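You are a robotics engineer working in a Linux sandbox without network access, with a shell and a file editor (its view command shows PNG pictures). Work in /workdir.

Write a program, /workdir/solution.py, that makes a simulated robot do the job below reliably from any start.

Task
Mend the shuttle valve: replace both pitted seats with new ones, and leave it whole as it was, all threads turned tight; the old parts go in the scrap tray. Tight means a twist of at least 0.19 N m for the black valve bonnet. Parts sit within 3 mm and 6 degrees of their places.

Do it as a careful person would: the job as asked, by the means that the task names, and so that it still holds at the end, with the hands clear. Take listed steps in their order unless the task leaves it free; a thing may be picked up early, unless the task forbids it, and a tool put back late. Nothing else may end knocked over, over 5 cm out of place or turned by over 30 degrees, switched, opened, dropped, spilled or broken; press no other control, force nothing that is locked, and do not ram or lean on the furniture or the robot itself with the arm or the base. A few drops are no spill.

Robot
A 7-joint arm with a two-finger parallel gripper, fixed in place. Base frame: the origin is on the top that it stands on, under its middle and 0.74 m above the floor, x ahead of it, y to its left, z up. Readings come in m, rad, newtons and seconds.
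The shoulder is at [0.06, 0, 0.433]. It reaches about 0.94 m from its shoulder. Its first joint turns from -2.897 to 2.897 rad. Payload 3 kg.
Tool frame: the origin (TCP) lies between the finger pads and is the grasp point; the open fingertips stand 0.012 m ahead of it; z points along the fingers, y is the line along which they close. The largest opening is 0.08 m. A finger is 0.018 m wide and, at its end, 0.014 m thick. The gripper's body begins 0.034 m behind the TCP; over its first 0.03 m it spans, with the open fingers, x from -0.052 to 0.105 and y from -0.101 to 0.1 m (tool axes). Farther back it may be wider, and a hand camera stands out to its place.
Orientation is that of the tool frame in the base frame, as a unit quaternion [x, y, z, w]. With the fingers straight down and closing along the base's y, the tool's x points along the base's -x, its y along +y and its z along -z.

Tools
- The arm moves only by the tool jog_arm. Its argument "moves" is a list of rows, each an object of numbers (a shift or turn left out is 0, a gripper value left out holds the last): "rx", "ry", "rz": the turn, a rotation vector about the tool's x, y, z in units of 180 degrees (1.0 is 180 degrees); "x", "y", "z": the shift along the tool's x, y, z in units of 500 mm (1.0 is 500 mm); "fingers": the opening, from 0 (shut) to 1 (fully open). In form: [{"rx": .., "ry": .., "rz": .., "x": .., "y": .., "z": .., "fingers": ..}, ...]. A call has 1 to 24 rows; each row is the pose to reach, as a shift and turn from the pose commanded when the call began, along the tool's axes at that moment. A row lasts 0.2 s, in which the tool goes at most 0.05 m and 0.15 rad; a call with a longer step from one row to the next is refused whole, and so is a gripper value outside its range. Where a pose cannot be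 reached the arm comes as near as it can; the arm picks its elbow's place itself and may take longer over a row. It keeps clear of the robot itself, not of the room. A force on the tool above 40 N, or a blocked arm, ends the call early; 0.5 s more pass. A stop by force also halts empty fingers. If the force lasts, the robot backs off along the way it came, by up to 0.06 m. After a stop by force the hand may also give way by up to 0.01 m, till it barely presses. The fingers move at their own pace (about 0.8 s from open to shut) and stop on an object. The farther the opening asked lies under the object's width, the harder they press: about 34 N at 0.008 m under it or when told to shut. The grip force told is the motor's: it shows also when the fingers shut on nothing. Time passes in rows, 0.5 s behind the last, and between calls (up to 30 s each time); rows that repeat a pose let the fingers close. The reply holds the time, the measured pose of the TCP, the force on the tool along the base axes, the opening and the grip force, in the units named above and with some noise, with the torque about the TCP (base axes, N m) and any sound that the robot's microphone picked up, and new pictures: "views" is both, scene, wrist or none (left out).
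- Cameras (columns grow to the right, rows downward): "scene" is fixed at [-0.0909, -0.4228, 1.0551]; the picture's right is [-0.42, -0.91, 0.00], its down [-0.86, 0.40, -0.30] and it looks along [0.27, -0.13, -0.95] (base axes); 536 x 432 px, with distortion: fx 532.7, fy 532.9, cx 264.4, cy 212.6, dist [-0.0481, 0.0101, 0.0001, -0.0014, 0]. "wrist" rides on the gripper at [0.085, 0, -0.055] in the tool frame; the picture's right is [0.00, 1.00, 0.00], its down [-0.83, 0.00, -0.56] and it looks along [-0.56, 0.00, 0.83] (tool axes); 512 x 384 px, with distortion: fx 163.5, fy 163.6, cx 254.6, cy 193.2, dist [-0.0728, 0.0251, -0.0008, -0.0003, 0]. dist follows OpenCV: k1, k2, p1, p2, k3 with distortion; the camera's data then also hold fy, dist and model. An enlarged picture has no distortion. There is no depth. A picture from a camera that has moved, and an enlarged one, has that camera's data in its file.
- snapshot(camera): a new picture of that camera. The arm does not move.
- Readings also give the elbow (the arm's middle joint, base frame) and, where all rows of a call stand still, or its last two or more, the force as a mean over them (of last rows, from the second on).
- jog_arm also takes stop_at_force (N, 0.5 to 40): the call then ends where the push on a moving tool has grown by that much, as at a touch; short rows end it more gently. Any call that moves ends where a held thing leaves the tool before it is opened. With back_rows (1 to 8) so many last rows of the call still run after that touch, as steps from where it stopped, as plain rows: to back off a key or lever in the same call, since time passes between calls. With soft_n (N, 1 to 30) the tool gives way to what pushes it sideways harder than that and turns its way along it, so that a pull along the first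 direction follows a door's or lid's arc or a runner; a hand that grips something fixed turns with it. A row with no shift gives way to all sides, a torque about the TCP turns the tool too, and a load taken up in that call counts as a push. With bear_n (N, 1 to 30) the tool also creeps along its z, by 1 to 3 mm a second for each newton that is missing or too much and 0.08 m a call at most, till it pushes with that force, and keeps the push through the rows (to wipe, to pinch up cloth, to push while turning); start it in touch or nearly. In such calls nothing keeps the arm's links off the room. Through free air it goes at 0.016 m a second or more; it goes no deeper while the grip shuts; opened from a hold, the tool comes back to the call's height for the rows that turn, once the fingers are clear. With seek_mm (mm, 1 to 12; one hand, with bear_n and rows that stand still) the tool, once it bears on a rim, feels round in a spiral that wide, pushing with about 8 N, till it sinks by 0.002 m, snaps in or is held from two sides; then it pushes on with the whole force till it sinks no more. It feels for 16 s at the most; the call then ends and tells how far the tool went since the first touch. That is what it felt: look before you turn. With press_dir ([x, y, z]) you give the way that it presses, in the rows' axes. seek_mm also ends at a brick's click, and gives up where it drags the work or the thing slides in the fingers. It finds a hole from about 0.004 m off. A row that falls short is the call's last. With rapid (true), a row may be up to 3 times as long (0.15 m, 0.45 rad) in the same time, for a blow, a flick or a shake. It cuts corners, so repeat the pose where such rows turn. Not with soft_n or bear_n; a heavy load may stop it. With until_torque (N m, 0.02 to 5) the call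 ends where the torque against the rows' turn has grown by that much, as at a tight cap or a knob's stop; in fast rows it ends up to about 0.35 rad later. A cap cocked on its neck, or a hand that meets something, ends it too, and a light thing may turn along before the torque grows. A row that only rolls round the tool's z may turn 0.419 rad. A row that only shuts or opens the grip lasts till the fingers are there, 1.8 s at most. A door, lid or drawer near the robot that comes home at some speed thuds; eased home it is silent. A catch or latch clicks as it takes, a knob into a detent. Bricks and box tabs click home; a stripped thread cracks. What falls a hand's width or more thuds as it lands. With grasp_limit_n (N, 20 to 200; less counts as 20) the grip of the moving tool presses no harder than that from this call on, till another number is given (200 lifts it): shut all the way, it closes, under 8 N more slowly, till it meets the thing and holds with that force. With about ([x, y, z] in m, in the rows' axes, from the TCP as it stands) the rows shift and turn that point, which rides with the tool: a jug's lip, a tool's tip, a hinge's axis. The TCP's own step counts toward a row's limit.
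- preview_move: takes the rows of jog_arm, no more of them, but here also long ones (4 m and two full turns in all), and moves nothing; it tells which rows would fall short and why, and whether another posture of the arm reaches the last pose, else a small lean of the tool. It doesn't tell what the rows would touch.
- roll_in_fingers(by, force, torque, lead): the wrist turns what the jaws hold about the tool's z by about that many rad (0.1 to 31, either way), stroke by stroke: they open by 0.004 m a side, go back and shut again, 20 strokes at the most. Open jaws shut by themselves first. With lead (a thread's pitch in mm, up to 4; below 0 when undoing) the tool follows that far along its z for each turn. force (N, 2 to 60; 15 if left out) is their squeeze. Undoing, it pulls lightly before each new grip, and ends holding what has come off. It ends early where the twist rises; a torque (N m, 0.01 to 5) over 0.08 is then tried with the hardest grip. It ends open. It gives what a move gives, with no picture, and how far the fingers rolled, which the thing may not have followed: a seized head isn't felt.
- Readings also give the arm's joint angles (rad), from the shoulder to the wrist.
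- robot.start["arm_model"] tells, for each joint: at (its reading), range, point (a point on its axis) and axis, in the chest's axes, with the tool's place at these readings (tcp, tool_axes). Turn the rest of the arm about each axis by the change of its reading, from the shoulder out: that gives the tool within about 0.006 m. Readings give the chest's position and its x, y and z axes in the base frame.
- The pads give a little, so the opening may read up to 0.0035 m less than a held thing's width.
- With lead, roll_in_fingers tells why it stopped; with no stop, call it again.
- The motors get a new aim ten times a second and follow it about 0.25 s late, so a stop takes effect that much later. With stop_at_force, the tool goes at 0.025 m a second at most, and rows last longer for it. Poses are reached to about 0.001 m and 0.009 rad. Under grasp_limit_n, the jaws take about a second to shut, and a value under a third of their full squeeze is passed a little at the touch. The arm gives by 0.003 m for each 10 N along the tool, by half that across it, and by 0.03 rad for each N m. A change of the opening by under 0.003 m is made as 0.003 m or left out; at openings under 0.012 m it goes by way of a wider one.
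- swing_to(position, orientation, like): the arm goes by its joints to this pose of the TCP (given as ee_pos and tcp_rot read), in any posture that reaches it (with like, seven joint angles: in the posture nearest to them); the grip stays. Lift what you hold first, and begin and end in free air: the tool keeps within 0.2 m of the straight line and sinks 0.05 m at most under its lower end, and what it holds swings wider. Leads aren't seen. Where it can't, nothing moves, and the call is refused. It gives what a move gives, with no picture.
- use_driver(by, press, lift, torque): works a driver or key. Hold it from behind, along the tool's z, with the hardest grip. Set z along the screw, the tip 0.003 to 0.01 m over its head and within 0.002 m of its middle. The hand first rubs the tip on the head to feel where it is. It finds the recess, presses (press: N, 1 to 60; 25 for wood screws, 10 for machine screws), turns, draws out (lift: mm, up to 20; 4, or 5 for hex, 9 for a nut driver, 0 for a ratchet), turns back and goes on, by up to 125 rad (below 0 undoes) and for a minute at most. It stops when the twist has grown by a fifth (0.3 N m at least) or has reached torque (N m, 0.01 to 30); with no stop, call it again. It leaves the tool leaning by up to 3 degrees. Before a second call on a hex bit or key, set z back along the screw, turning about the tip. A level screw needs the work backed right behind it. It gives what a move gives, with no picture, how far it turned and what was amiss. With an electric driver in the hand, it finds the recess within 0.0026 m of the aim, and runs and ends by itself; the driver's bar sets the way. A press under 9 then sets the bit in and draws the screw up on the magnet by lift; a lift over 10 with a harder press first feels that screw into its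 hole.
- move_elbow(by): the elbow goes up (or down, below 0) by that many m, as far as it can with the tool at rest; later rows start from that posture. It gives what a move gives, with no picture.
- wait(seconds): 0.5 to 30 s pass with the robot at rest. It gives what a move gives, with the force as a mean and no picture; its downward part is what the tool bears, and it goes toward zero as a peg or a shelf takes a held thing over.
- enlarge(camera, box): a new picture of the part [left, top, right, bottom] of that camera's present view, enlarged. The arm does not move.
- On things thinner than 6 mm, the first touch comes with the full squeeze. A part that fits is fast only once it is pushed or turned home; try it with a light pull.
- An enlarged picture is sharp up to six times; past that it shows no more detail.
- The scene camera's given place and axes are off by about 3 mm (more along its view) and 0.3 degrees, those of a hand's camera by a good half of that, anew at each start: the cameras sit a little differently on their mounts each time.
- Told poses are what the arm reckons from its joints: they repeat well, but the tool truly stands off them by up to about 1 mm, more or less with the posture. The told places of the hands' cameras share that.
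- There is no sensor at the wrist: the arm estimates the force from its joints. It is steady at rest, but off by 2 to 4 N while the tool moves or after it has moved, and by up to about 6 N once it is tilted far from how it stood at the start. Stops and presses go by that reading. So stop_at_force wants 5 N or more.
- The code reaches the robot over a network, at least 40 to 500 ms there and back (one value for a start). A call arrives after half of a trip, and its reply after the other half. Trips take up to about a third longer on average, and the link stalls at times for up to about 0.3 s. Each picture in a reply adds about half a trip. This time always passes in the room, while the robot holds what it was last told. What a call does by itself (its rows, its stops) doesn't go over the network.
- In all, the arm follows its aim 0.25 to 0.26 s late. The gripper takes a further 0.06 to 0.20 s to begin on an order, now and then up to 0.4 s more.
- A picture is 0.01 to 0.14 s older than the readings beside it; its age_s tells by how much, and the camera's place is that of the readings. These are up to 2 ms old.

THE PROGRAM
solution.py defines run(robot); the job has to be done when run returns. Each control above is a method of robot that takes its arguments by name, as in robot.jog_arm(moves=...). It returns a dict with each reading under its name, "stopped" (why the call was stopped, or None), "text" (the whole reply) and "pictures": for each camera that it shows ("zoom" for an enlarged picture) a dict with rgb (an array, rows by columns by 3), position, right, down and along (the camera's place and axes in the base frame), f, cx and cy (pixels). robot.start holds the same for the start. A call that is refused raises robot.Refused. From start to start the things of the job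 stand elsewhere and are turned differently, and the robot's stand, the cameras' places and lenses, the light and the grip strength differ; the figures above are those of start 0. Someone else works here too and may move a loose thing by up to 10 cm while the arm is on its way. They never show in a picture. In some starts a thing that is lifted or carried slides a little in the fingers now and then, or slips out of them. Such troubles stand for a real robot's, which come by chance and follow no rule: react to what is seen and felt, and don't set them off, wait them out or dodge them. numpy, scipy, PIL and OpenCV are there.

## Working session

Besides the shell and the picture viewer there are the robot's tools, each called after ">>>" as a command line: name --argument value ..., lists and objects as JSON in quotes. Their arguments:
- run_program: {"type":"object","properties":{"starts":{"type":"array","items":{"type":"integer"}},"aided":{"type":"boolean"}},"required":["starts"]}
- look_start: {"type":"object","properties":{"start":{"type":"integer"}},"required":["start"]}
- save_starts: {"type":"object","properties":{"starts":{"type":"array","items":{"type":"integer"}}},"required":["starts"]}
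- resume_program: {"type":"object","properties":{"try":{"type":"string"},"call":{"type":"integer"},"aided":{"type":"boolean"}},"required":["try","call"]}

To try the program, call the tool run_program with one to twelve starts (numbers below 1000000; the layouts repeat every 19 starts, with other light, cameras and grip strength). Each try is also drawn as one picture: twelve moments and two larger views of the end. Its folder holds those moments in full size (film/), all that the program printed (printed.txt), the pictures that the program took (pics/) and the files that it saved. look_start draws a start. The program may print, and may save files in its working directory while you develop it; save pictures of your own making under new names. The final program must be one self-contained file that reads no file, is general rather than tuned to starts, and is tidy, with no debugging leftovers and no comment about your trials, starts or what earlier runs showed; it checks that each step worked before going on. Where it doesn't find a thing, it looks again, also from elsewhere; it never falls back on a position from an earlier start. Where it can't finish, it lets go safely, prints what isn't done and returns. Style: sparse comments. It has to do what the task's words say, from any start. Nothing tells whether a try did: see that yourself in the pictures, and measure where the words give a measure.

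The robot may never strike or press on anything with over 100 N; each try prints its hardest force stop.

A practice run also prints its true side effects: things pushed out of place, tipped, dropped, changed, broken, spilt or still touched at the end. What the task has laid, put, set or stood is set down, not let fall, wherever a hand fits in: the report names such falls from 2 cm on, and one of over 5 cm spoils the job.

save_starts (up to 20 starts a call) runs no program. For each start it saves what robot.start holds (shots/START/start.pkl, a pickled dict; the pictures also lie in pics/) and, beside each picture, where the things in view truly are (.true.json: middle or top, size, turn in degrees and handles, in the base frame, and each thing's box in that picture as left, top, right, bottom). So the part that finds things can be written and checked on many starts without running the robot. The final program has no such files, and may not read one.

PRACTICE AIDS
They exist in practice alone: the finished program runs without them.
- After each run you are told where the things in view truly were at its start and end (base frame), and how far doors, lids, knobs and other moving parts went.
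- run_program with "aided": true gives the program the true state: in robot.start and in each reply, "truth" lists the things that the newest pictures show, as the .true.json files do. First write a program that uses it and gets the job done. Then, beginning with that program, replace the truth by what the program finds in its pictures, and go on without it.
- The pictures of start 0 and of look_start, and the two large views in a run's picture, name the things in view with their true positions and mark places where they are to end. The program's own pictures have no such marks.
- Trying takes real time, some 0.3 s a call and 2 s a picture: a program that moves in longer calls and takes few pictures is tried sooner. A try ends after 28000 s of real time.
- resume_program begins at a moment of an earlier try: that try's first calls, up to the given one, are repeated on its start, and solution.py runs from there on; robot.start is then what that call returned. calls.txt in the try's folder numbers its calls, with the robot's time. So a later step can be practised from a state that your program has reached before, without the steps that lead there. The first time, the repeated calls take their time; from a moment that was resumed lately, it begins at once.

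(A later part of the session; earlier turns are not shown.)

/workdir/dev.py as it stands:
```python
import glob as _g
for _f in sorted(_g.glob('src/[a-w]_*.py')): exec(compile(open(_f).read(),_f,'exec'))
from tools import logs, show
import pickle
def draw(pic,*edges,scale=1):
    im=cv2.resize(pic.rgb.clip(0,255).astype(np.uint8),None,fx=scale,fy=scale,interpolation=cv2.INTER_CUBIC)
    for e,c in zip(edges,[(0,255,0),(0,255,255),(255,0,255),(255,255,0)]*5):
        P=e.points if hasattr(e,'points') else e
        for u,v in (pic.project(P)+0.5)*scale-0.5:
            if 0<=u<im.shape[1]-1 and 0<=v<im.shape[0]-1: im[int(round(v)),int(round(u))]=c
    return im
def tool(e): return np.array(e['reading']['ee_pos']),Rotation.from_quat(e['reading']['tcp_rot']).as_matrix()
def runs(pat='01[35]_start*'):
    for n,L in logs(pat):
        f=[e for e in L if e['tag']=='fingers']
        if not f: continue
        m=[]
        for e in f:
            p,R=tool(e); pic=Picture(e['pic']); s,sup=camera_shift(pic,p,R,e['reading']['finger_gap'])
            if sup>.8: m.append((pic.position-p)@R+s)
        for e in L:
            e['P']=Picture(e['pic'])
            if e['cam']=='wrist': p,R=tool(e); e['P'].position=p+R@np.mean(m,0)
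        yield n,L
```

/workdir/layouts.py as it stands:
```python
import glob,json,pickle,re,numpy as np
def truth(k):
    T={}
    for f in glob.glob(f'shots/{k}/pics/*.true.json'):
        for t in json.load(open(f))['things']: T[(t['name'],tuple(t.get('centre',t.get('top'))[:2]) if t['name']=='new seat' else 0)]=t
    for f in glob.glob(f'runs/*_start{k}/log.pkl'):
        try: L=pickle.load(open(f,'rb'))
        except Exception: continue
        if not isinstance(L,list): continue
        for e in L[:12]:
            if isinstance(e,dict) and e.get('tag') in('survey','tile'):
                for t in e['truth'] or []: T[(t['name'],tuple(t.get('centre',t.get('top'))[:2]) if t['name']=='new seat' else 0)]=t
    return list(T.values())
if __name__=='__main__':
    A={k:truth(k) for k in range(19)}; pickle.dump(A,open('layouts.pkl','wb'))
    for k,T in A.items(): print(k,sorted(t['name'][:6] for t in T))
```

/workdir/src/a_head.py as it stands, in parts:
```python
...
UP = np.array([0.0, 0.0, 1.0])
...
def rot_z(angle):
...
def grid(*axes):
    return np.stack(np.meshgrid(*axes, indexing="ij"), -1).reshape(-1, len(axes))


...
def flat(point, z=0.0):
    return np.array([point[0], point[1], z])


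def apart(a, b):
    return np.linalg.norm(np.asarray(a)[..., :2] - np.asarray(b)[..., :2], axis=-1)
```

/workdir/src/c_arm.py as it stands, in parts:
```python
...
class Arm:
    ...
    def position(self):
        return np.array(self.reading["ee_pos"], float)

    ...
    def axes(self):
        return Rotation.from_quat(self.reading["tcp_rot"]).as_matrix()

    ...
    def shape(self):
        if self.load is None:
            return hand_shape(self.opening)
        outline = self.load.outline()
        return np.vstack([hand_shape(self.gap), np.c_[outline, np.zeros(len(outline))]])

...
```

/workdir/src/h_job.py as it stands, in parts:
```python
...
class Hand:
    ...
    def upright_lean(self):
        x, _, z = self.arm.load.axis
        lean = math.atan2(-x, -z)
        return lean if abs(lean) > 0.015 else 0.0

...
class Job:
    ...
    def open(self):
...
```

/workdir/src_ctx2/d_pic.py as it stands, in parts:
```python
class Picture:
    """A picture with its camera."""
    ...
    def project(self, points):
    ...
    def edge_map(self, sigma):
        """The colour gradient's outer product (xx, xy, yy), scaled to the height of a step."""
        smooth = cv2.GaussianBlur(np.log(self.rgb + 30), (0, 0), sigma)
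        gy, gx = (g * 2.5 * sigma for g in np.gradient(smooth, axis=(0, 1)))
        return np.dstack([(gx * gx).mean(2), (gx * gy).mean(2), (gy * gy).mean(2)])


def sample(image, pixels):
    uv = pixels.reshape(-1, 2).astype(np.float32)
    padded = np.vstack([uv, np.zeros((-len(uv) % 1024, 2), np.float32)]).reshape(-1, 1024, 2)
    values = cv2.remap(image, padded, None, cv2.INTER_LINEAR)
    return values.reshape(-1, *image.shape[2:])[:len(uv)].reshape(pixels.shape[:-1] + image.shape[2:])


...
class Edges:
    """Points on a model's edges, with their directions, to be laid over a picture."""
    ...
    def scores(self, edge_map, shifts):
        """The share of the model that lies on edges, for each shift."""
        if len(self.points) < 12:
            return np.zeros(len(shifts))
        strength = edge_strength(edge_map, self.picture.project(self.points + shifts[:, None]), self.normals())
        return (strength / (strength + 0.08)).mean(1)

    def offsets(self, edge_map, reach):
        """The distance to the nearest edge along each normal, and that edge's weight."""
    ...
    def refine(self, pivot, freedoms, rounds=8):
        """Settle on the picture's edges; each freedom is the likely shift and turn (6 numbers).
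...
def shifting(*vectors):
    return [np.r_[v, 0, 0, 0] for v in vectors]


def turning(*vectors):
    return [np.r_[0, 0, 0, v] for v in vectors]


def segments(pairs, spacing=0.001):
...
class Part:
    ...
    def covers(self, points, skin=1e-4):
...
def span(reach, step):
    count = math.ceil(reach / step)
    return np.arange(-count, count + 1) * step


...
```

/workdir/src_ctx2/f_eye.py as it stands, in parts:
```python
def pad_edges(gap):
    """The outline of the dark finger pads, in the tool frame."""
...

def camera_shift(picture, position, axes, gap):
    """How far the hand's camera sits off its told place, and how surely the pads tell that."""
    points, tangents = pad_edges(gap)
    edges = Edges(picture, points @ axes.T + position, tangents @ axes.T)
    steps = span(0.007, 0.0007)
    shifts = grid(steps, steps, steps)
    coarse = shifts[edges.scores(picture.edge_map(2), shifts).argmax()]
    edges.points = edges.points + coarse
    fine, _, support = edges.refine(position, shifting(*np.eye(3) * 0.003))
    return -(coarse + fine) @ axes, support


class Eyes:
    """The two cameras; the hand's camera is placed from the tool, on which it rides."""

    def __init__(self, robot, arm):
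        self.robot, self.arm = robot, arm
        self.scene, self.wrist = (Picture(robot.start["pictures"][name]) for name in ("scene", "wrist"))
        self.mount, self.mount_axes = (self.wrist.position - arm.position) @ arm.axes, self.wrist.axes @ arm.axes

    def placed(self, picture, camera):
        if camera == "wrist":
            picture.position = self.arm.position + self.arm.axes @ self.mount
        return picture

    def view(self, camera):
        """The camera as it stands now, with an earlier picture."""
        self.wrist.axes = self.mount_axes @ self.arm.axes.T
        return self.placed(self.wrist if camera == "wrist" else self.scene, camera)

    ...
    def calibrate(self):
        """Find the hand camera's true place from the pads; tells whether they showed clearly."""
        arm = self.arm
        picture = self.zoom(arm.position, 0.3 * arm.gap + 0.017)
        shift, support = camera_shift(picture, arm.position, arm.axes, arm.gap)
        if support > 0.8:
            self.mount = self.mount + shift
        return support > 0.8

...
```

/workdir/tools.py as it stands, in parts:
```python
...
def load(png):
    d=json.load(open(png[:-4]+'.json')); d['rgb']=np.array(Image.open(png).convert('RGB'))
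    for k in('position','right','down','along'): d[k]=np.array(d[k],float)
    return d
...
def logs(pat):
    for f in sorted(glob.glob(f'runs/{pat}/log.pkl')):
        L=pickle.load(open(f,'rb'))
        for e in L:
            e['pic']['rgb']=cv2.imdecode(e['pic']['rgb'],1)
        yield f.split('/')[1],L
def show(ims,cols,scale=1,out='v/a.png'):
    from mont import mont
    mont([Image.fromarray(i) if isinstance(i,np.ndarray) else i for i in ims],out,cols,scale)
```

View /workdir/v/a.png

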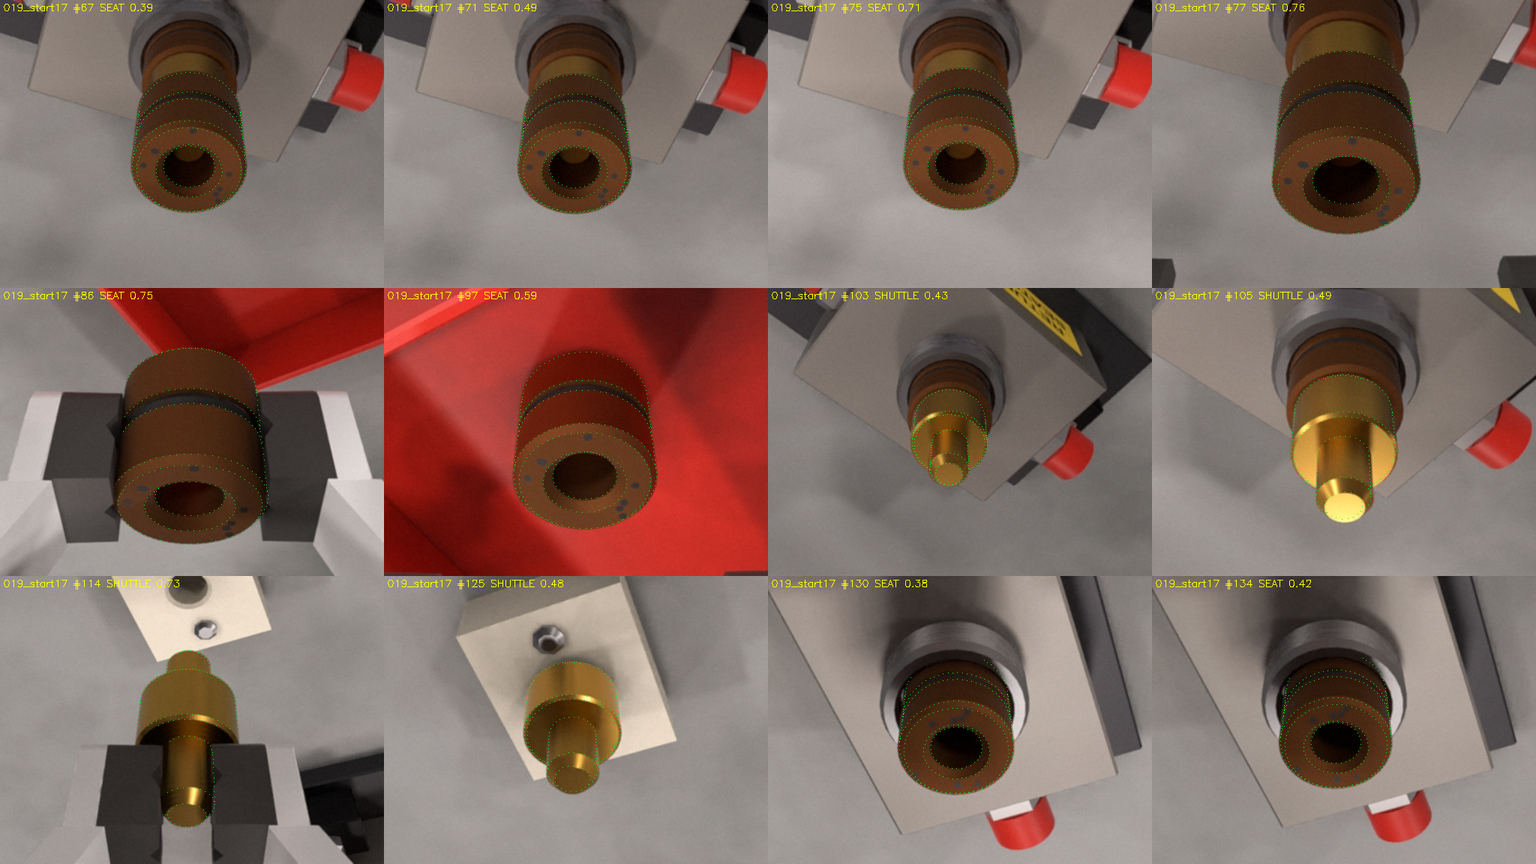

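```bash
cd /workdir
for r in runs/01[789]_*; do echo $r $(grep calibrated $r/trace.txt) $(grep -m2 'match BONNET' $r/trace.txt | awk '{print $4, $12}'); done
cat > t_cal2.py <<'E'
from dev import *
ims=[]
for n,L in logs('01[89]_start1[0378]'):
    e=[e for e in L if e['tag']=='fingers'][0]; p,R=tool(e); pic=Picture(e['pic']); g=e['reading']['finger_gap']
    s,sup=camera_shift(pic,p,R,g); print(n,(s*1e3).round(2),round(sup,2),pic.focal,pic.size,g, ((pic.position-p)@R*1e3).round(1))
    pic.position=pic.position+R@s; ims.append(draw(pic,pad_edges(g)[0]@R.T+p,scale=1))
show(ims,2)
E
python t_cal2.py
```

```text
runs/017_start0 calibrated True [ 1.89464744 -0.93116073 2.58382828] 0.67 -0.2] 0.66 -0.2]
runs/017_start1 calibrated True [-0.40405437 1.08997294 -1.89331659] 0.62 -0.1] 0.59 -0.0]
runs/017_start2 calibrated True [-1.44823302 2.11764408 -3.30937941] 0.68 -0.0] 0.69 -0.1]
runs/018_start10 calibrated True [ 85.45209875 1.72611734 -54.56980553] 0.67 0.0] 0.67 0.0]
runs/018_start11 calibrated True [ 83.56654909 0.1502129 -52.12888413] 0.63 0.0] 0.68 -0.0]
runs/018_start12 calibrated True [ 84.16190492 1.28550699 -55.68123906] 0.61 -0.2] 0.60 -0.4]
runs/018_start9 calibrated True [ 86.49603884 1.16015544 -56.85927019] 0.67 0.0] 0.66 -0.0]
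runs/019_start13 calibrated True [ 83.86574213 0.28026396 -55.42832792] 0.62 0.0] 0.64 -0.0]
runs/019_start14 calibrated True [ 84.79643298 1.6250571 -53.14079251] 0.67 0.1] 0.71 -0.1]
runs/019_start15 calibrated True [ 83.70023833 -0.10752837 -51.4292611 ] 0.67 -0.1] 0.69 0.0]
runs/019_start17 calibrated False [ 84.5 -0.5 -54.7] calibrated False [ 84.5 -0.5 -54.7] 0.57 0.3] 0.52 0.4]
runs/019_start18 calibrated True [ 8.48502614e+01 6.14871427e-03 -5.28930453e+01] 0.64 -0.1] 0.68 -0.1]
018_start10 [-0.57  1.95 -0.74] 0.99 [357.4 357.4] [512 384] 0.08 [ 86.   -0.2 -53.8]
019_start13 [-0.44 -0.42 -0.41] 0.97 [359.7 359.7] [512 384] 0.0799 [ 84.3   0.7 -55. ]
019_start17 [-0.37 -0.05  2.92] 0.77 [357.7 357.7] [512 384] 0.0799 [ 84.2   0.3 -54.8]
019_start18 [ 0.22 -0.77  1.96] 0.99 [379.9 379.9] [512 384] 0.08 [ 84.6   0.8 -54.9]
```

View /workdir/v/a.png

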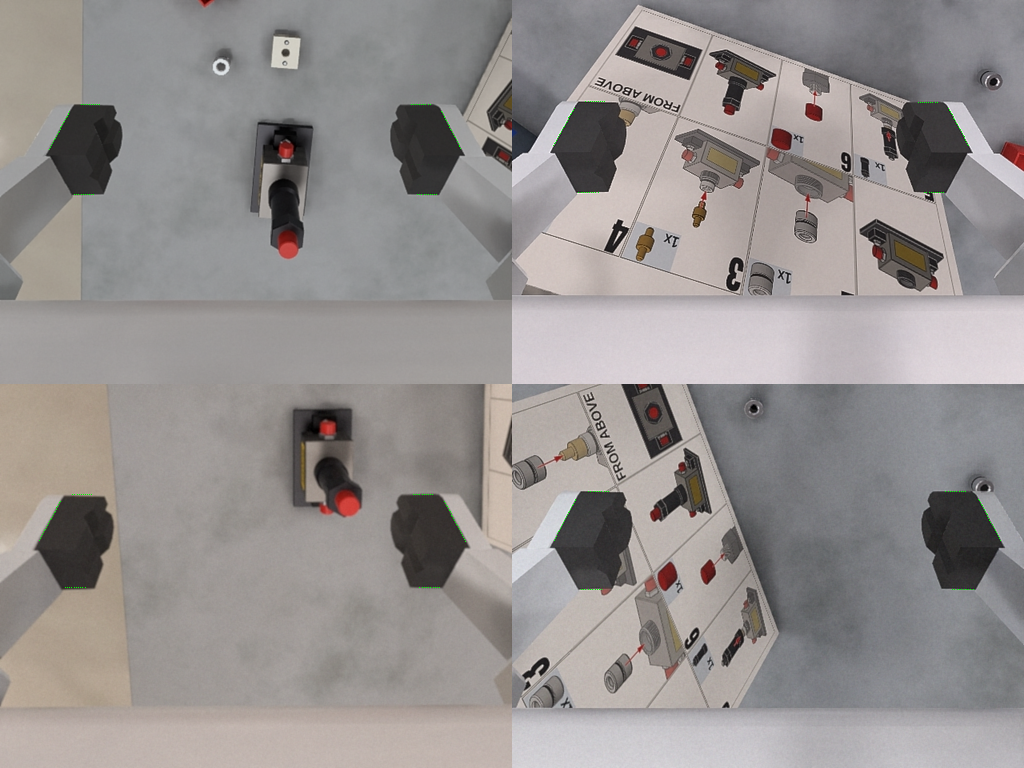

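```bash
cd /workdir && cat > t_cal2.py <<'E'
from dev import *
np.set_printoptions(precision=2,suppress=True,linewidth=200)
for n,L in logs('01[89]_start*'):
  for e in [e for e in L if e['tag']=='fingers']:
    p,R=tool(e); pic=Picture(e['pic']); g=e['reading']['finger_gap']
    s,sup=camera_shift(pic,p,R,g); pic.position=pic.position+R@s
    P,T=pad_edges(g); E=Edges(pic,P@R.T+p,T@R.T); o,w=E.offsets(pic.edge_map(1.2),4)
    idx=np.cumsum([0,11,11,23,11,11,23]); 
    print(n,(s*1e3).round(2),round(sup,2),len(o),np.array([o[a:b].mean() for a,b in zip(idx,idx[1:])]),np.array([w[a:b].mean() for a,b in zip(idx,idx[1:])]))
E
python t_cal2.py
```

```text
018_start10 [-0.57  1.95 -0.74] 0.99 86 [ 0.08 -0.14 -0.02 -0.01 -0.07  0.02] [0.99 0.99 0.99 0.99 0.99 0.99]
018_start11 [-0.62  1.16  2.74] 0.95 86 [ 0.43  0.09  0.03  0.35 -0.01  0.04] [0.93 0.75 0.99 0.99 0.99 0.99]
018_start12 [-0.32 -0.31 -0.76] 0.93 86 [ 0.25  0.19  0.03 -0.19  0.24  0.04] [0.99 0.99 0.99 0.99 0.99 0.99]
018_start9 [ 1.44  0.23 -2.11] 0.93 86 [ 0.51 -0.16  0.01 -0.11  0.33  0.03] [0.99 0.79 0.99 0.96 0.93 0.99]
019_start13 [-0.44 -0.42 -0.41] 0.97 86 [ 0.08 -0.02 -0.03 -0.57  0.29  0.02] [0.99 0.99 0.99 0.98 0.9  1.  ]
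019_start14 [-0.93  1.25  0.99] 0.98 86 [-0.38  0.   -0.03 -0.44 -0.22  0.01] [1.   1.   0.99 0.94 0.99 1.  ]
019_start15 [-2.    0.26  2.87] 0.97 86 [ 0.09 -0.24 -0.06  0.51 -0.61  0.03] [0.99 0.99 0.97 0.97 0.99 0.99]
019_start17 [-0.37 -0.05  2.92] 0.77 86 [2.01 1.5  0.01 0.21 0.09 0.01] [0.99 0.99 0.99 0.99 0.99 0.99]
019_start17 [-0.36  0.25  3.02] 0.74 86 [ 2.72  2.29 -0.05 -0.03 -0.15  0.07] [0.99 0.99 0.99 0.99 0.83 0.99]
019_start18 [ 0.22 -0.77  1.96] 0.99 86 [-0.07  0.    0.02  0.17 -0.2   0.  ] [0.99 0.99 0.99 0.99 0.99 0.99]
```

```bash
cd /workdir && python - <<'P'
p='src/f_eye.py'; s=open(p).read()
a=s.index('def camera_shift'); b=s.index('class Eyes')
s=s[:a]+'''def camera_error(picture, position, axes, gap):
    """The shift and turn (tool frame) that bring the hand's camera to its true place, and how surely the pads tell them."""
    points, tangents = pad_edges(gap)
    edges = Edges(picture, points @ axes.T + position, tangents @ axes.T)
    steps = span(0.007, 0.0007)
    shifts = grid(steps, steps, steps)
    coarse = shifts[edges.scores(picture.edge_map(2), shifts).argmax()]
    edges.points = edges.points + coarse
    fine, turn, support = edges.refine(picture.position, shifting(*np.eye(3) * 0.003) + turning(0.005 * picture.axes[2]))
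    return -(coarse + fine) @ axes, axes.T @ turn.T @ axes, support


'''+s[b:]
s=s.replace('''        self.mount, self.mount_axes = (self.wrist.position - arm.position) @ arm.axes, self.wrist.axes @ arm.axes
''','''        self.mount, self.mount_axes = (self.wrist.position - arm.position) @ arm.axes, self.wrist.axes @ arm.axes
        self.twist = np.eye(3)
''')
s=s.replace('''            picture.position = self.arm.position + self.arm.axes @ self.mount
''','''            axes = self.arm.axes
            picture.position = self.arm.position + axes @ self.mount
            picture.axes = picture.axes @ (axes @ self.twist @ axes.T).T
''')
s=s.replace('''        shift, support = camera_shift(picture, arm.position, arm.axes, arm.gap)
        if support > 0.8:
            self.mount = self.mount + shift
        return support > 0.8''','''        shift, turn, support = camera_error(picture, arm.position, arm.axes, arm.gap)
        if support > 0.75:
            self.mount, self.twist = self.mount + shift, turn @ self.twist
        return support > 0.75''')
open(p,'w').write(s)
p='src/h_job.py'; s=open(p).read()
s=s.replace("math.atan2(-x, -z)","math.atan2(x, -z)"); open(p,'w').write(s)
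p='dev.py'; s=open(p).read()
a=s.index('def runs')
s=s[:a]+'''def runs(pat='01[35]_start*'):
    for n,L in logs(pat):
        f=[e for e in L if e['tag']=='fingers']
        if not f: continue
        e=f[0]; p,R=tool(e); pic=Picture(e['pic']); s,T,sup=camera_error(pic,p,R,e['reading']['finger_gap']); m=(pic.position-p)@R+s
        for e in L:
            e['P']=Picture(e['pic']); e['cal']=(m,T,sup)
            if e['cam']=='wrist': p,R=tool(e); e['P'].position=p+R@m; e['P'].axes=e['P'].axes@(R@T@R.T).T
        yield n,L
'''
open(p,'w').write(s)
P
cat > t_cal2.py <<'E'
from dev import *
ims={}
for n,L in runs('01[3-9]_start*'):
    m,T,sup=L[0]['cal']; k=int(n.split('start')[1])
    if n>'018': print(n,(m*1e3).round(1),np.degrees(Rotation.from_matrix(T).as_rotvec()).round(2),round(sup,2))
    S=[e for e in L if e['tag']=='survey' and e['cam']=='wrist']
    ims[k]=[e['pic']['rgb'] for e in S]
ks=sorted(ims); print(ks)
show([ims[k][0] for k in ks],5,.62)
E
python t_cal2.py; python layouts.py | cut -c1-110 | awk 'NF<9'
```

```text
018_start10 [ 85.5   1.7 -54.6] [ 0.01  0.   -0.01] 0.99
018_start11 [ 83.6   0.2 -52.1] [-0.05 -0.    0.07] 0.95
018_start12 [ 84.2   1.4 -55.7] [-0.07 -0.    0.1 ] 0.95
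018_start9 [ 86.5   1.3 -56.8] [-0.05  0.    0.08] 0.93
019_start13 [ 83.9   0.3 -55.4] [-0.01 -0.    0.01] 0.97
019_start14 [ 84.8   1.5 -53.1] [ 0.05  0.   -0.07] 0.97
019_start15 [ 83.7  -0.2 -51.4] [ 0.06 -0.   -0.09] 0.88
019_start17 [ 83.8   0.6 -51.7] [-0.17  0.    0.26] 0.99
019_start18 [ 84.9   0.  -52.9] [ 0.  0. -0.] 0.99
[0, 1, 2, 3, 4, 5, 6, 7, 8, 9, 10, 11, 12, 13, 14, 15, 16, 17, 18]
```

View /workdir/v/a.png

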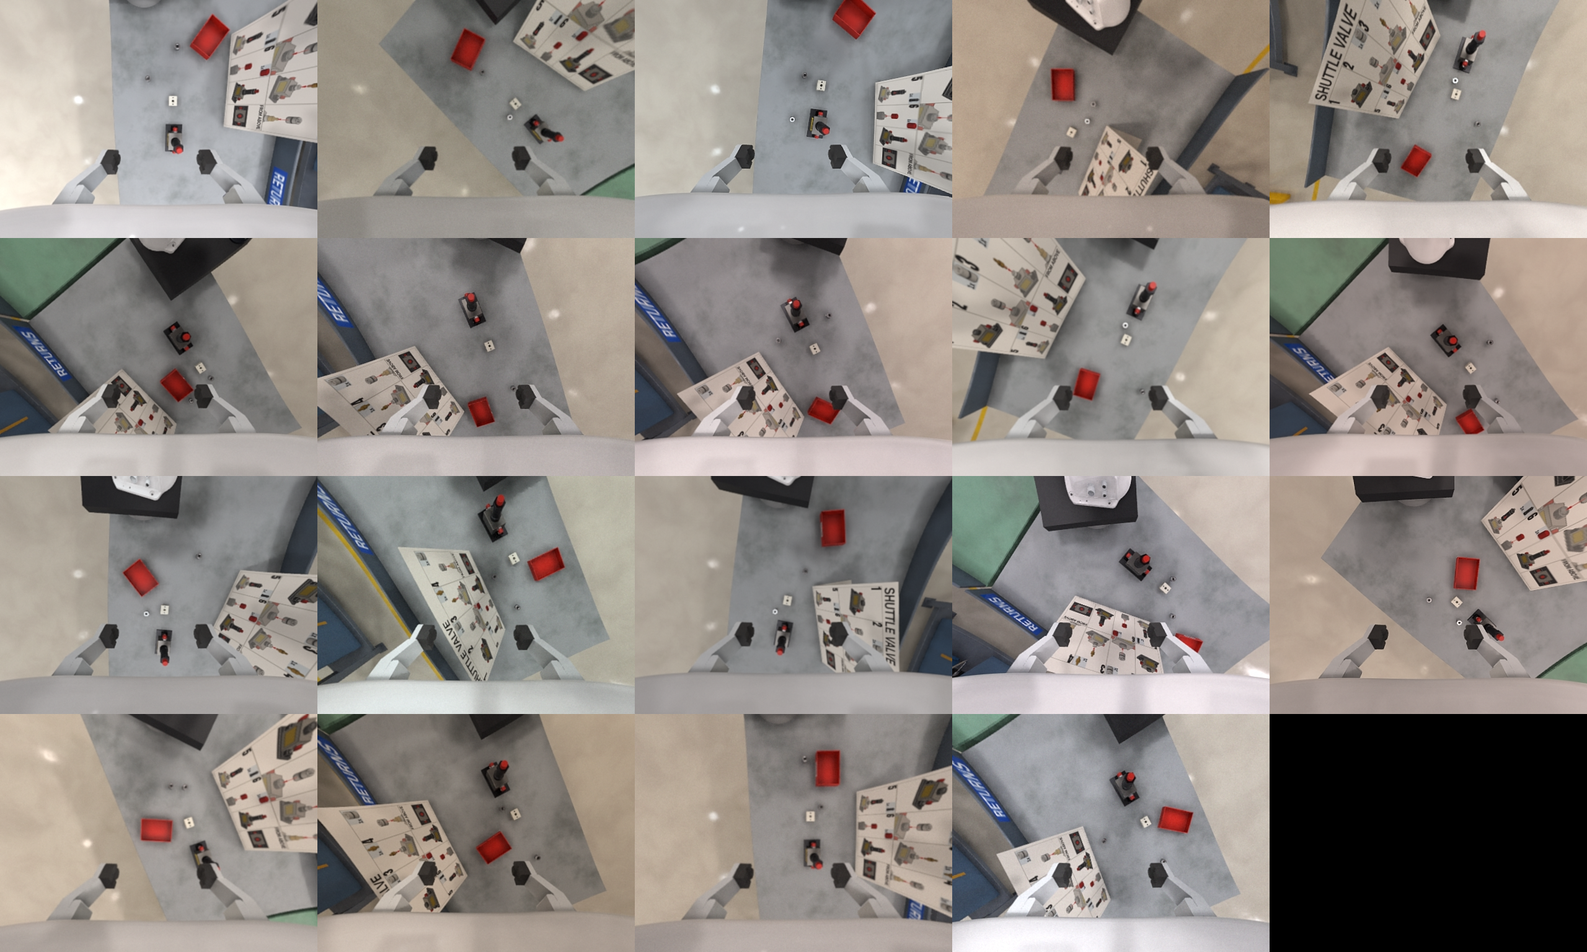

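```bash
cd /workdir && cat > t_leaf.py <<'E'
from dev import *
A=pickle.load(open('layouts.pkl','rb')); D={}
for n,L in runs('01[3-9]_start*'):
    k=int(n.split('start')[1]); S=[e for e in L if e['tag']=='survey']
    if len(S)>=4: D[n]=(k,S)
pickle.dump({n:(k,[dict(pic=e['pic'],pos=e['P'].position,axes=e['P'].axes,cam=e['cam'],reading=e['reading']) for e in S]) for n,(k,S) in D.items()},open('survey.pkl','wb'))
ims=[]
for n,(k,S) in list(D.items())[:40]:
    T=[t for t in A[k] if 'leaflet' in t['name']]
    if k in (0,7,12,4) and T and n[:3] in('015','018'):
        t=T[0]; ly=math.radians(t['yaw']); F=flat(t['centre'])-rot_z(ly)@[0,0.0965,0]; print(n,t)
        for e in S[0:1]+S[2:3]+S[1:2]:
            u,v=np.meshgrid(np.linspace(-.26,.26,520),np.linspace(1.2,-.2,420))
            P=np.stack([u,v*.14,v*.265],-1)@rot_z(ly).T+F
            ims.append(sample(e['P'].rgb,e['P'].project(P)).clip(0,255).astype(np.uint8))
show(ims[:9],3,.8)
E
python t_leaf.py; python -c "
import pickle;A=pickle.load(open('layouts.pkl','rb'))
for k,T in A.items():
    N=[t['name'] for t in T]
    m=[n for n in('shuttle valve leaflet','scrap tray','black valve bonnet') if n not in N]
    if m or N.count('new seat')!=2: print(k,m,N.count('new seat'))"
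```

```text
015_start0 {'name': 'shuttle valve leaflet', 'centre': [0.489, -0.419, 0.133], 'size': [0.42, 0.193, 0.265], 'yaw': -90.0, 'tilt': 0, 'foot_top_z': [0.0, 0.265]}
015_start4 {'name': 'shuttle valve leaflet', 'centre': [0.453, -0.015, 0.133], 'size': [0.42, 0.193, 0.265], 'yaw': 169.0, 'tilt': 0, 'foot_top_z': [0.0, 0.265]}
015_start7 {'name': 'shuttle valve leaflet', 'centre': [0.815, 0.098, 0.133], 'size': [0.42, 0.193, 0.265], 'yaw': -130.0, 'tilt': 0, 'foot_top_z': [0.0, 0.265]}
018_start12 {'name': 'shuttle valve leaflet', 'centre': [0.403, -0.585, 0.133], 'size': [0.42, 0.193, 0.265], 'yaw': -69.0, 'tilt': 0, 'foot_top_z': [0.0, 0.265]}
```

View /workdir/v/a.png

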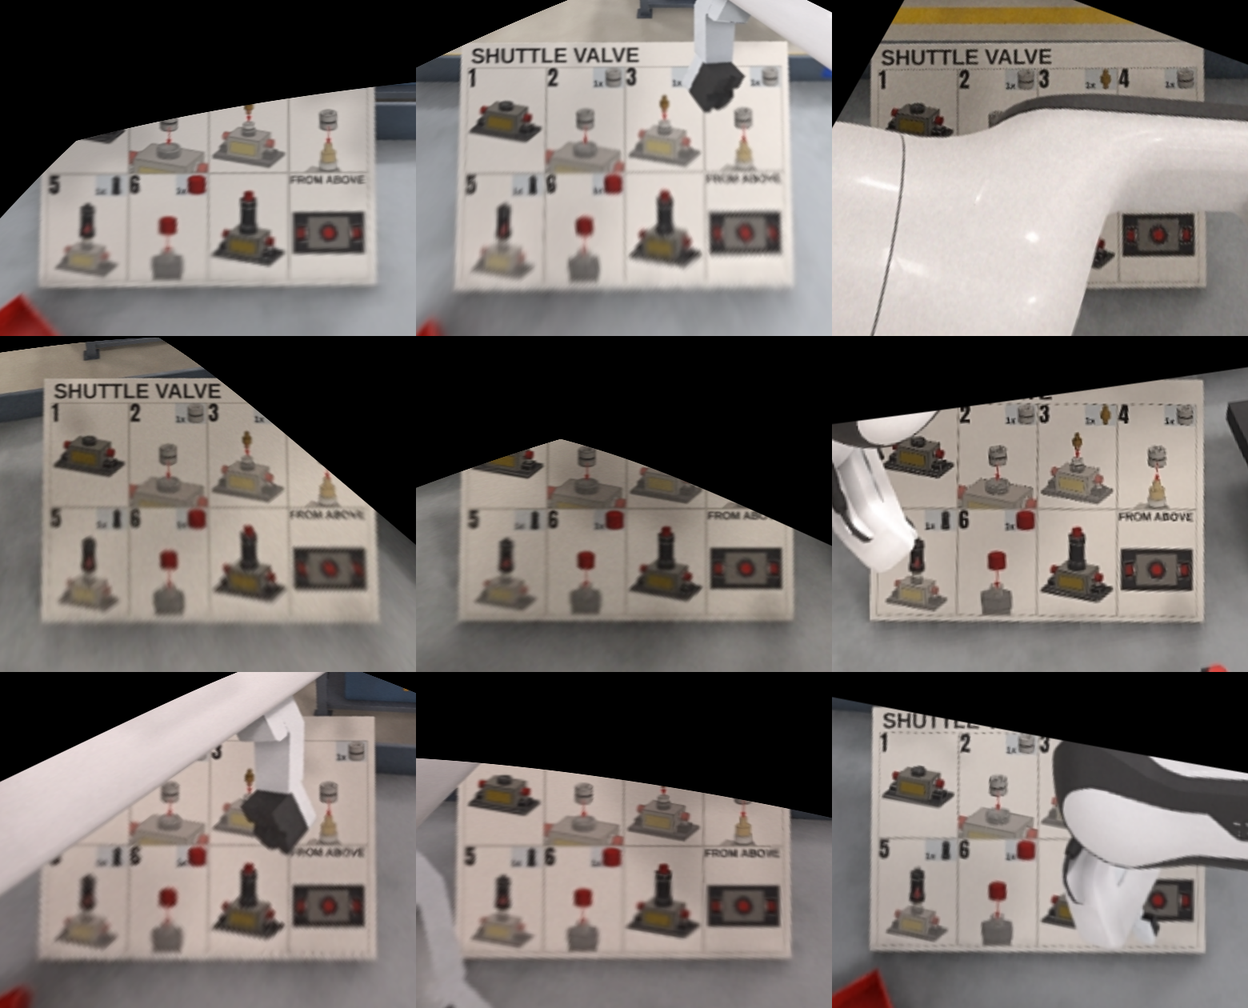

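```bash
cd /workdir && cat > src/f_cue.py <<'E'
def silhouette(picture, points, margin=2):
    """The pixels that the hull of these points covers."""
    mask = np.zeros(picture.rgb.shape[:2], np.uint8)
    ahead = points[(points - picture.position) @ picture.axes[2] > 0.005]
    if len(ahead) > 2:
        hull = cv2.convexHull(np.clip(picture.project(ahead), -5000, 5000).round().astype(np.int32))
        cv2.fillConvexPoly(mask, hull, 1)
        cv2.polylines(mask, [hull], True, 1, 2 * margin + 1)
    return mask > 0


class Overview:
    """A wide picture, with maps from -1 to 1 of what is red, dark and printed; 0 where the hand hides the view."""

    def __init__(self, picture, hidden):
        self.picture, self.open = picture, ~hidden
        tone = np.log(cv2.GaussianBlur(picture.rgb, (0, 0), 0.7) + 30)
        light = tone.mean(2) - np.median(tone.mean(2)[self.open])
        self.edges = picture.edge_map(1.0)
        ink = (np.sqrt(self.edges[..., 0] + self.edges[..., 2]) > 0.12) & self.open
        share = cv2.GaussianBlur(ink.astype(np.float32), (0, 0), 9) / (cv2.GaussianBlur(self.open.astype(np.float32), (0, 0), 9) + 0.01)
        near = np.ones((5, 5), np.uint8)
        cues = {"red": cv2.dilate((tone[..., 0] - tone[..., 1:].max(2) - 0.45) / 0.2, near),
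                "dark": (-light - 0.35) / 0.2,
                "white": cv2.dilate((light - 0.15) / 0.15, near),
                "print": (share - 0.12) / 0.1}
        self.cues = {name: (np.clip(cue, -1, 1) * self.open).astype(np.float32) for name, cue in cues.items()}

    def cue(self, name, points):
        return sample(self.cues[name], self.picture.project(points))


def likely_places(views, marks, centre, count):
    """Score, place and yaw where the marks (cue, weight, points) best fit the views, best first."""
    step, reach, pad = 0.006, 0.72, 70
    line = span(reach + pad * step, step)
    size, cells = len(line) - 2 * pad, grid(line, line, [0.0]).reshape(len(line), len(line), 3) + flat(centre)
    layers = {(name, z): np.mean([view.cue(name, cells + z * UP) for view in views], 0)
              for name, _, points in marks for z in set(points[:, 2])}
    best, best_yaw = np.full((size, size), -np.inf), np.zeros((size, size))
    for yaw in np.radians(np.arange(0, 360, 4)):
        score = np.zeros((size, size), np.float32)
        for name, weight, points in marks:
            for (i, j), z in zip((points @ rot_z(yaw).T / step).round().astype(int)[:, :2] + pad, points[:, 2]):
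                score += weight / len(points) * layers[name, z][i:i + size, j:j + size]
        best_yaw[score > best] = yaw
        best = np.maximum(best, score)
    peaks = np.argwhere(best == ndimage.maximum_filter(best, 11))
    found = [(best[i, j], cells[i + pad, j + pad], best_yaw[i, j]) for i, j in peaks]
    return sorted(found, key=lambda item: -item[0])[:count]


def on_leaflet(across, up):
    """Points of the leaflet's face, in a frame at the middle of its front foot."""
    return grid(across, up) @ np.array([(LEAFLET_HALF, 0, 0), (0, *LEAFLET_TOP)])


LEAFLET_MARKS = [("print", 1.0, on_leaflet(np.linspace(-0.9, 0.9, 8), np.linspace(0.08, 0.92, 6))),
                 ("print", -0.3, on_leaflet((-1.25, 1.25), np.linspace(0.08, 0.92, 6))),
                 ("print", -0.2, grid(np.linspace(-0.18, 0.18, 6), [-0.05], [0.0])),
                 ("dark", -0.5, on_leaflet(np.linspace(-0.9, 0.9, 8), np.linspace(0.08, 0.92, 6)))]
VALVE_MARKS = [("red", 1.0, np.array([(0, 0, 0.142)])),
               ("red", 0.6, grid((-0.053, 0.053), [0.0], [0.04])),
               ("dark", 0.5, grid([0.0], [0.0], (0.08, 0.1, 0.12))),
               ("dark", 0.7, grid((-0.06, 0.06), (-0.03, 0.03), [0.008])),
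               ("dark", -0.5, grid((-0.095, 0.095), (-0.06, 0.0, 0.06), [0.0])),
               ("red", -1.0, grid((-0.06, 0.06), (-0.035, 0.035), [0.008])),
               ("white", 0.4, np.array([flat(HOLDER_PLACE, 0.016)]))]
TRAY_MARKS = [("red", 1.0, grid(np.linspace(-0.06, 0.06, 5), np.linspace(-0.04, 0.04, 4), [0.02])),
              ("red", -0.3, grid((-0.09, 0.09), (-0.04, 0.0, 0.04), [0.02])),
              ("red", -0.3, grid((-0.06, 0.0, 0.06), (-0.07, 0.07), [0.02]))]
E
cat >> src/e_parts.py <<'E'
HOLDER_PLACE = (-0.18, -0.01, 0.0)
LEAFLET_HALF, LEAFLET_TOP, LEAFLET_DEPTH = 0.21, (0.14, 0.265), 0.193
E
cat > t_glob.py <<'E'
from dev import *
import time,sys
A=pickle.load(open('layouts.pkl','rb')); D=pickle.load(open('survey.pkl','rb'))
def hand_mask(pic,p,R,gap):
    h=gap/2
    parts=[grid((-0.011,0.011),(s*h,s*(h+0.016)),(0.013,-0.006)) for s in(-1,1)]+[np.vstack([grid((-0.011,0.011),(s*(h+.002),s*(h+0.018)),(-0.004,)),grid((-0.013,0.013),(s*(h+.014),s*(h+0.04)),(-0.036,))]) for s in(-1,1)]
    parts.append(grid(np.linspace(-.05,.036,5),np.linspace(-.101,.101,21),(-0.034,)))
    m=np.any([silhouette(pic,P@R.T+p) for P in parts],0)
    rows=np.flatnonzero(m[:,m.shape[1]//2]); m[rows[0]:]=True
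    return m
def views(S):
    V=[]
    for e in S:
        pic=Picture(e['pic']); pic.position=e['pos']; pic.axes=e['axes']
        V.append(Overview(pic,hand_mask(pic,*tool(e),e['reading']['finger_gap']) if e['cam']=='wrist' else np.zeros(pic.rgb.shape[:2],bool)))
    return V
def truth(k):
    T={t['name']:t for t in A[k]}; l=T['shuttle valve leaflet']; ly=math.radians(l['yaw']); t=T['scrap tray']; b=T['black valve bonnet']
    return (flat(l['centre'])-rot_z(ly)@[0,0.0965,0],ly),(flat(b['centre']),math.radians(b['yaw'])),(flat(t.get('centre',t.get('top'))),math.radians(t['yaw']))
if __name__=='__main__':
  seen=set(); ims=[]
  for n,(k,S) in reversed(D.items()):
    if k in seen: continue
    seen.add(k); V=views(S); sc=V[1].picture; C=sc.position-sc.axes[2]*sc.position[2]/sc.axes[2,2]; out=n[4:].ljust(8); t0=time.time()
    for M,(P,y),per in zip((LEAFLET_MARKS,VALVE_MARKS,TRAY_MARKS),truth(k),(math.tau,math.tau,math.pi)):
        F=likely_places(V,M,C,2); d=rot_z(-y)@(F[0][1]-P)*1e3
        out+='| %.2f/%.2f %4.0f %4.0f %4.0f '%(F[0][0],F[1][0],d[0],d[1],math.degrees(math.remainder(F[0][2]-y,per)))
    print(out,'%.1fs'%(time.time()-t0))
    if k in(7,12): ims+=[V[0].picture.rgb.astype(np.uint8)*(.5+.5*V[0].open[...,None])]+[np.dstack([V[i].cues[c] for c in('red','print','dark')])*127+128 for i in(0,1)]
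  show([i.astype(np.uint8) for i in ims],3,.8)
E
python t_glob.py
```

```text
start18 | 1.21/1.20    7  -59   -6 | 4.40/1.79   -0    1    2 | 1.10/0.15   -2    3    1  1.2s
start17 | 1.43/1.29   -4  -17   -1 | 4.04/1.82   -2   -1   -6 | 1.10/1.10    6   -6    1  0.9s
start15 | 1.37/1.20   -4  -16   -1 | 3.84/2.62   -4   -2   -5 | 1.54/0.19    4   -9    1  0.9s
start14 | 1.34/1.24   11  -17    4 | 4.07/2.58   -3    0   -3 | 1.60/1.60   -2    3   -3  0.9s
start13 | 1.34/1.10   -7  -11   -2 | 4.56/1.48   -0   -5    1 | 0.89/0.15    6   -2   -3  0.9s
start9  | 1.34/1.11    6   -5   -4 | 4.53/1.22    9    3    3 | 0.74/0.15    7   -1    3  0.9s
start12 | 1.29/1.18   -7   -5   -3 | 4.24/2.24   -3   -2   -2 | 1.38/0.19    3   -5    6  1.0s
start11 | 1.44/1.14   11  -20    2 | 4.01/1.94    1    6    2 | 0.99/0.19    1    0    3  1.0s
start10 | 1.19/1.07   12  -26    6 | 3.27/2.56   -7   -0   -6 | 1.60/1.60    0   -2    0  1.0s
start2  | 1.23/1.18   12  -24    8 | 3.32/1.79   -0   -7    0 | 1.22/0.14    4    6    6  0.9s
start1  | 1.20/1.02   -3  -18   -3 | 4.27/2.30   -9   -4   -6 | 1.55/0.16   -2   -1    2  0.9s
start0  | 1.24/1.14    0  -14   -2 | 3.26/1.79   -1   -7    2 | 1.09/0.17    5   -2   -3  0.9s
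start8  | 1.06/1.04   -7   12  179 | 4.15/2.10    1   -1    0 | 1.55/0.14    4   -2    2  0.9s
start7  | 1.22/1.22  -10  106  178 | 4.23/1.89   -4    3   -5 | 0.82/0.15   -4  -12    4  1.0s
start5  | 1.09/0.95   17   -4   -1 | 3.57/2.84    5    0   -6 | 1.42/0.17    3   -8    1  1.0s
start4  | 1.20/1.02    3   -5    3 | 3.53/2.27    3    2   -4 | 1.55/0.15   -3    0    7  0.9s
start3  | 1.20/1.05  -16  -15   -5 | 3.51/1.17    2   -7    2 | 1.42/0.18    6   -5    2  0.9s
start6  | 1.05/1.02   33  -22    8 | 4.03/1.58   -7   -1   -5 | 0.83/0.14    4   -1   -2  1.0s
start16 | 1.21/1.17  -10  -25   -7 | 4.43/2.91   -4   -2    2 | 1.54/0.17   -0    6    2  1.0s
```

View /workdir/v/a.png

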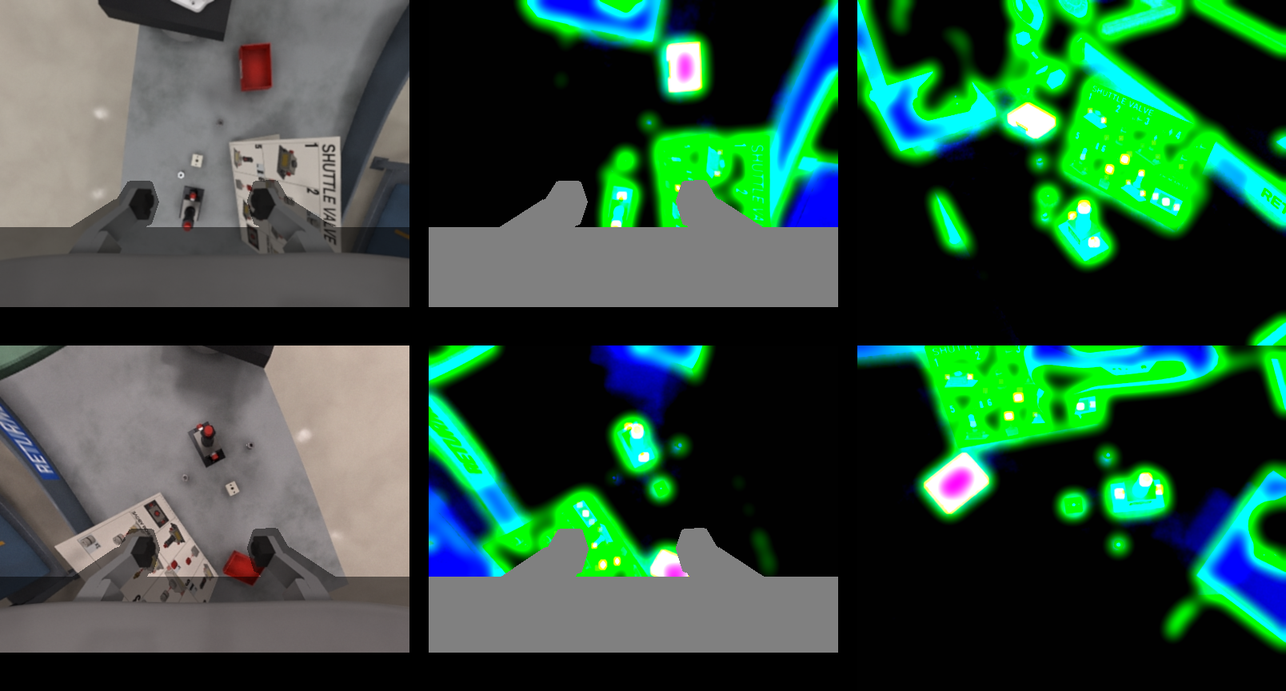

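```bash
cd /workdir && cat >> src/f_cue.py <<'E'


def fit_leaflet(views, guesses):
    """The share of the leaflet's outline that shows, and its place and yaw, near the best of the guesses."""
    corners = on_leaflet((-1, 1), (0, 1))[[0, 2, 3, 1]]
    points, tangents = segments(list(zip(corners, np.roll(corners, -1, 0))), 0.02)

    def settle(place, yaw, reach, step, sigma):
        shifts, options = grid(span(reach, step), span(reach, step), [0.0]), []
        maps = [view.picture.edge_map(sigma) * view.open[..., None] for view in views]
        for turned in yaw + span(3.5 * reach, 5 * step):
            laid = [Edges(view.picture, points @ rot_z(turned).T + place, tangents @ rot_z(turned).T) for view in views]
            scores = sum(edges.scores(edge_map, shifts) * len(edges.points) for edges, edge_map in zip(laid, maps))
            options.append((scores.max() / len(points) / len(views), place + shifts[scores.argmax()], turned))
        return max(options, key=lambda option: option[0])

    rough = [settle(place, yaw, 0.056, 0.008, 2.5) for _, place, yaw in guesses]
    return max((settle(place, yaw, 0.012, 0.003, 1.2) for _, place, yaw in rough), key=lambda option: option[0])
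E
python - <<'P'
s=open('t_glob.py').read()
s=s.replace("np.linspace(-.05,.036,5)","np.linspace(-.05,.03,5)")
s=s[:s.index("if __name__")]+'''if __name__=='__main__':
  seen=set()
  for n,(k,S) in reversed(D.items()):
    if k in seen: continue
    seen.add(k); st=pickle.load(open(f'shots/{k}/start.pkl','rb')); sc=Picture(st['pictures']['scene'])
    V=views([e for e in S if e['cam']=='wrist'])+[Overview(sc,np.zeros(sc.rgb.shape[:2],bool))]
    C=sc.position-sc.axes[2]*sc.position[2]/sc.axes[2,2]; out=n[4:].ljust(8); t0=time.time()
    for M,(P,y),per in zip((LEAFLET_MARKS,VALVE_MARKS,TRAY_MARKS),truth(k),(math.tau,math.tau,math.pi)):
        F=likely_places(V,M,C,5)
        if M is LEAFLET_MARKS: F=sorted([fit_leaflet(V,[f]) for f in F],key=lambda f:-f[0]); F=[F[0]]+[f for f in F if apart(f[1],F[0][1])>.02]+[(0,)]
        d=rot_z(-y)@(F[0][1]-P)*1e3
        out+='| %.2f/%.2f %4.0f %4.0f %4.0f '%(F[0][0],F[1][0],d[0],d[1],math.degrees(math.remainder(F[0][2]-y,per)))
    print(out,'%.1fs'%(time.time()-t0))
'''
open('t_glob.py','w').write(s)
P
python t_glob.py
```

```text
start18 | 0.43/0.25   -1    6    0 | 4.27/2.70   -0    1    2 | 1.60/0.13   -2    3    1  1.6s
start17 | 0.46/0.22    3    3    2 | 4.11/2.97   -2   -1   -6 | 1.60/1.60    6   -6    1  1.3s
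start15 | 0.45/0.24   -1    2    0 | 3.58/2.60   -4   -2   -5 | 1.60/0.15   -1   -6    1  1.3s
start14 | 0.46/0.18    2    7   -0 | 3.90/2.37   -3    0   -3 | 1.60/1.60   -2    3   -3  1.3s
start13 | 0.43/0.29    1    7    1 | 4.55/1.19   -0   -5    1 | 0.75/0.15    8   -8  -11  1.3s
start9  | 0.43/0.19    3    9   -0 | 4.53/1.23    5   -2   -5 | 0.64/0.16   19    5  -21  1.3s
start12 | 0.44/0.19    0   14    2 | 4.17/2.21   -3   -2   -2 | 1.45/0.18    3   -5    6  1.3s
start11 | 0.46/0.23   -1    4    0 | 4.09/1.83    1    6    2 | 1.19/0.18    1    0    3  1.2s
start10 | 0.37/0.19   -3    3   -0 | 3.23/2.43   -7   -0   -6 | 1.60/1.60    0   -2    0  1.3s
start2  | 0.47/0.20   -0    0    1 | 4.35/2.13   -0   -1    4 | 1.48/0.13    4    6    6  1.2s
start1  | 0.45/0.25   -2    0    1 | 4.18/2.33   -9   -4   -6 | 1.60/0.16   -2   -1    2  1.3s
start0  | 0.50/0.23    0    3    0 | 4.32/2.58   -1   -7    2 | 1.59/0.17    5   -2   -3  1.3s
start8  | 0.45/0.21   -2    2   -0 | 4.51/2.03    1   -1    0 | 1.55/0.13    4   -2    2  1.3s
start7  | 0.40/0.19   -1    6    0 | 4.14/1.81    5    3   -5 | 0.98/0.13   -5   -6   -4  1.3s
start5  | 0.34/0.28    2    5    0 | 4.35/2.77   -7    0    6 | 1.37/0.20    3   -8    1  1.3s
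start4  | 0.44/0.25   -1    3   -0 | 4.26/2.31    3    2   -4 | 1.53/0.13   -3    0    7  1.3s
start3  | 0.43/0.17    0   -4   -0 | 3.11/1.35    2   -1   -2 | 1.47/0.19   -4    0    6  1.3s
start6  | 0.50/0.15   -2    3   -1 | 4.21/2.16   -7   -1   -5 | 1.31/0.13    4   -1   -2  1.3s
start16 | 0.45/0.23    1    3   -0 | 4.34/2.85   -4   -2    2 | 1.59/0.17   -1    0   -6  1.3s
```

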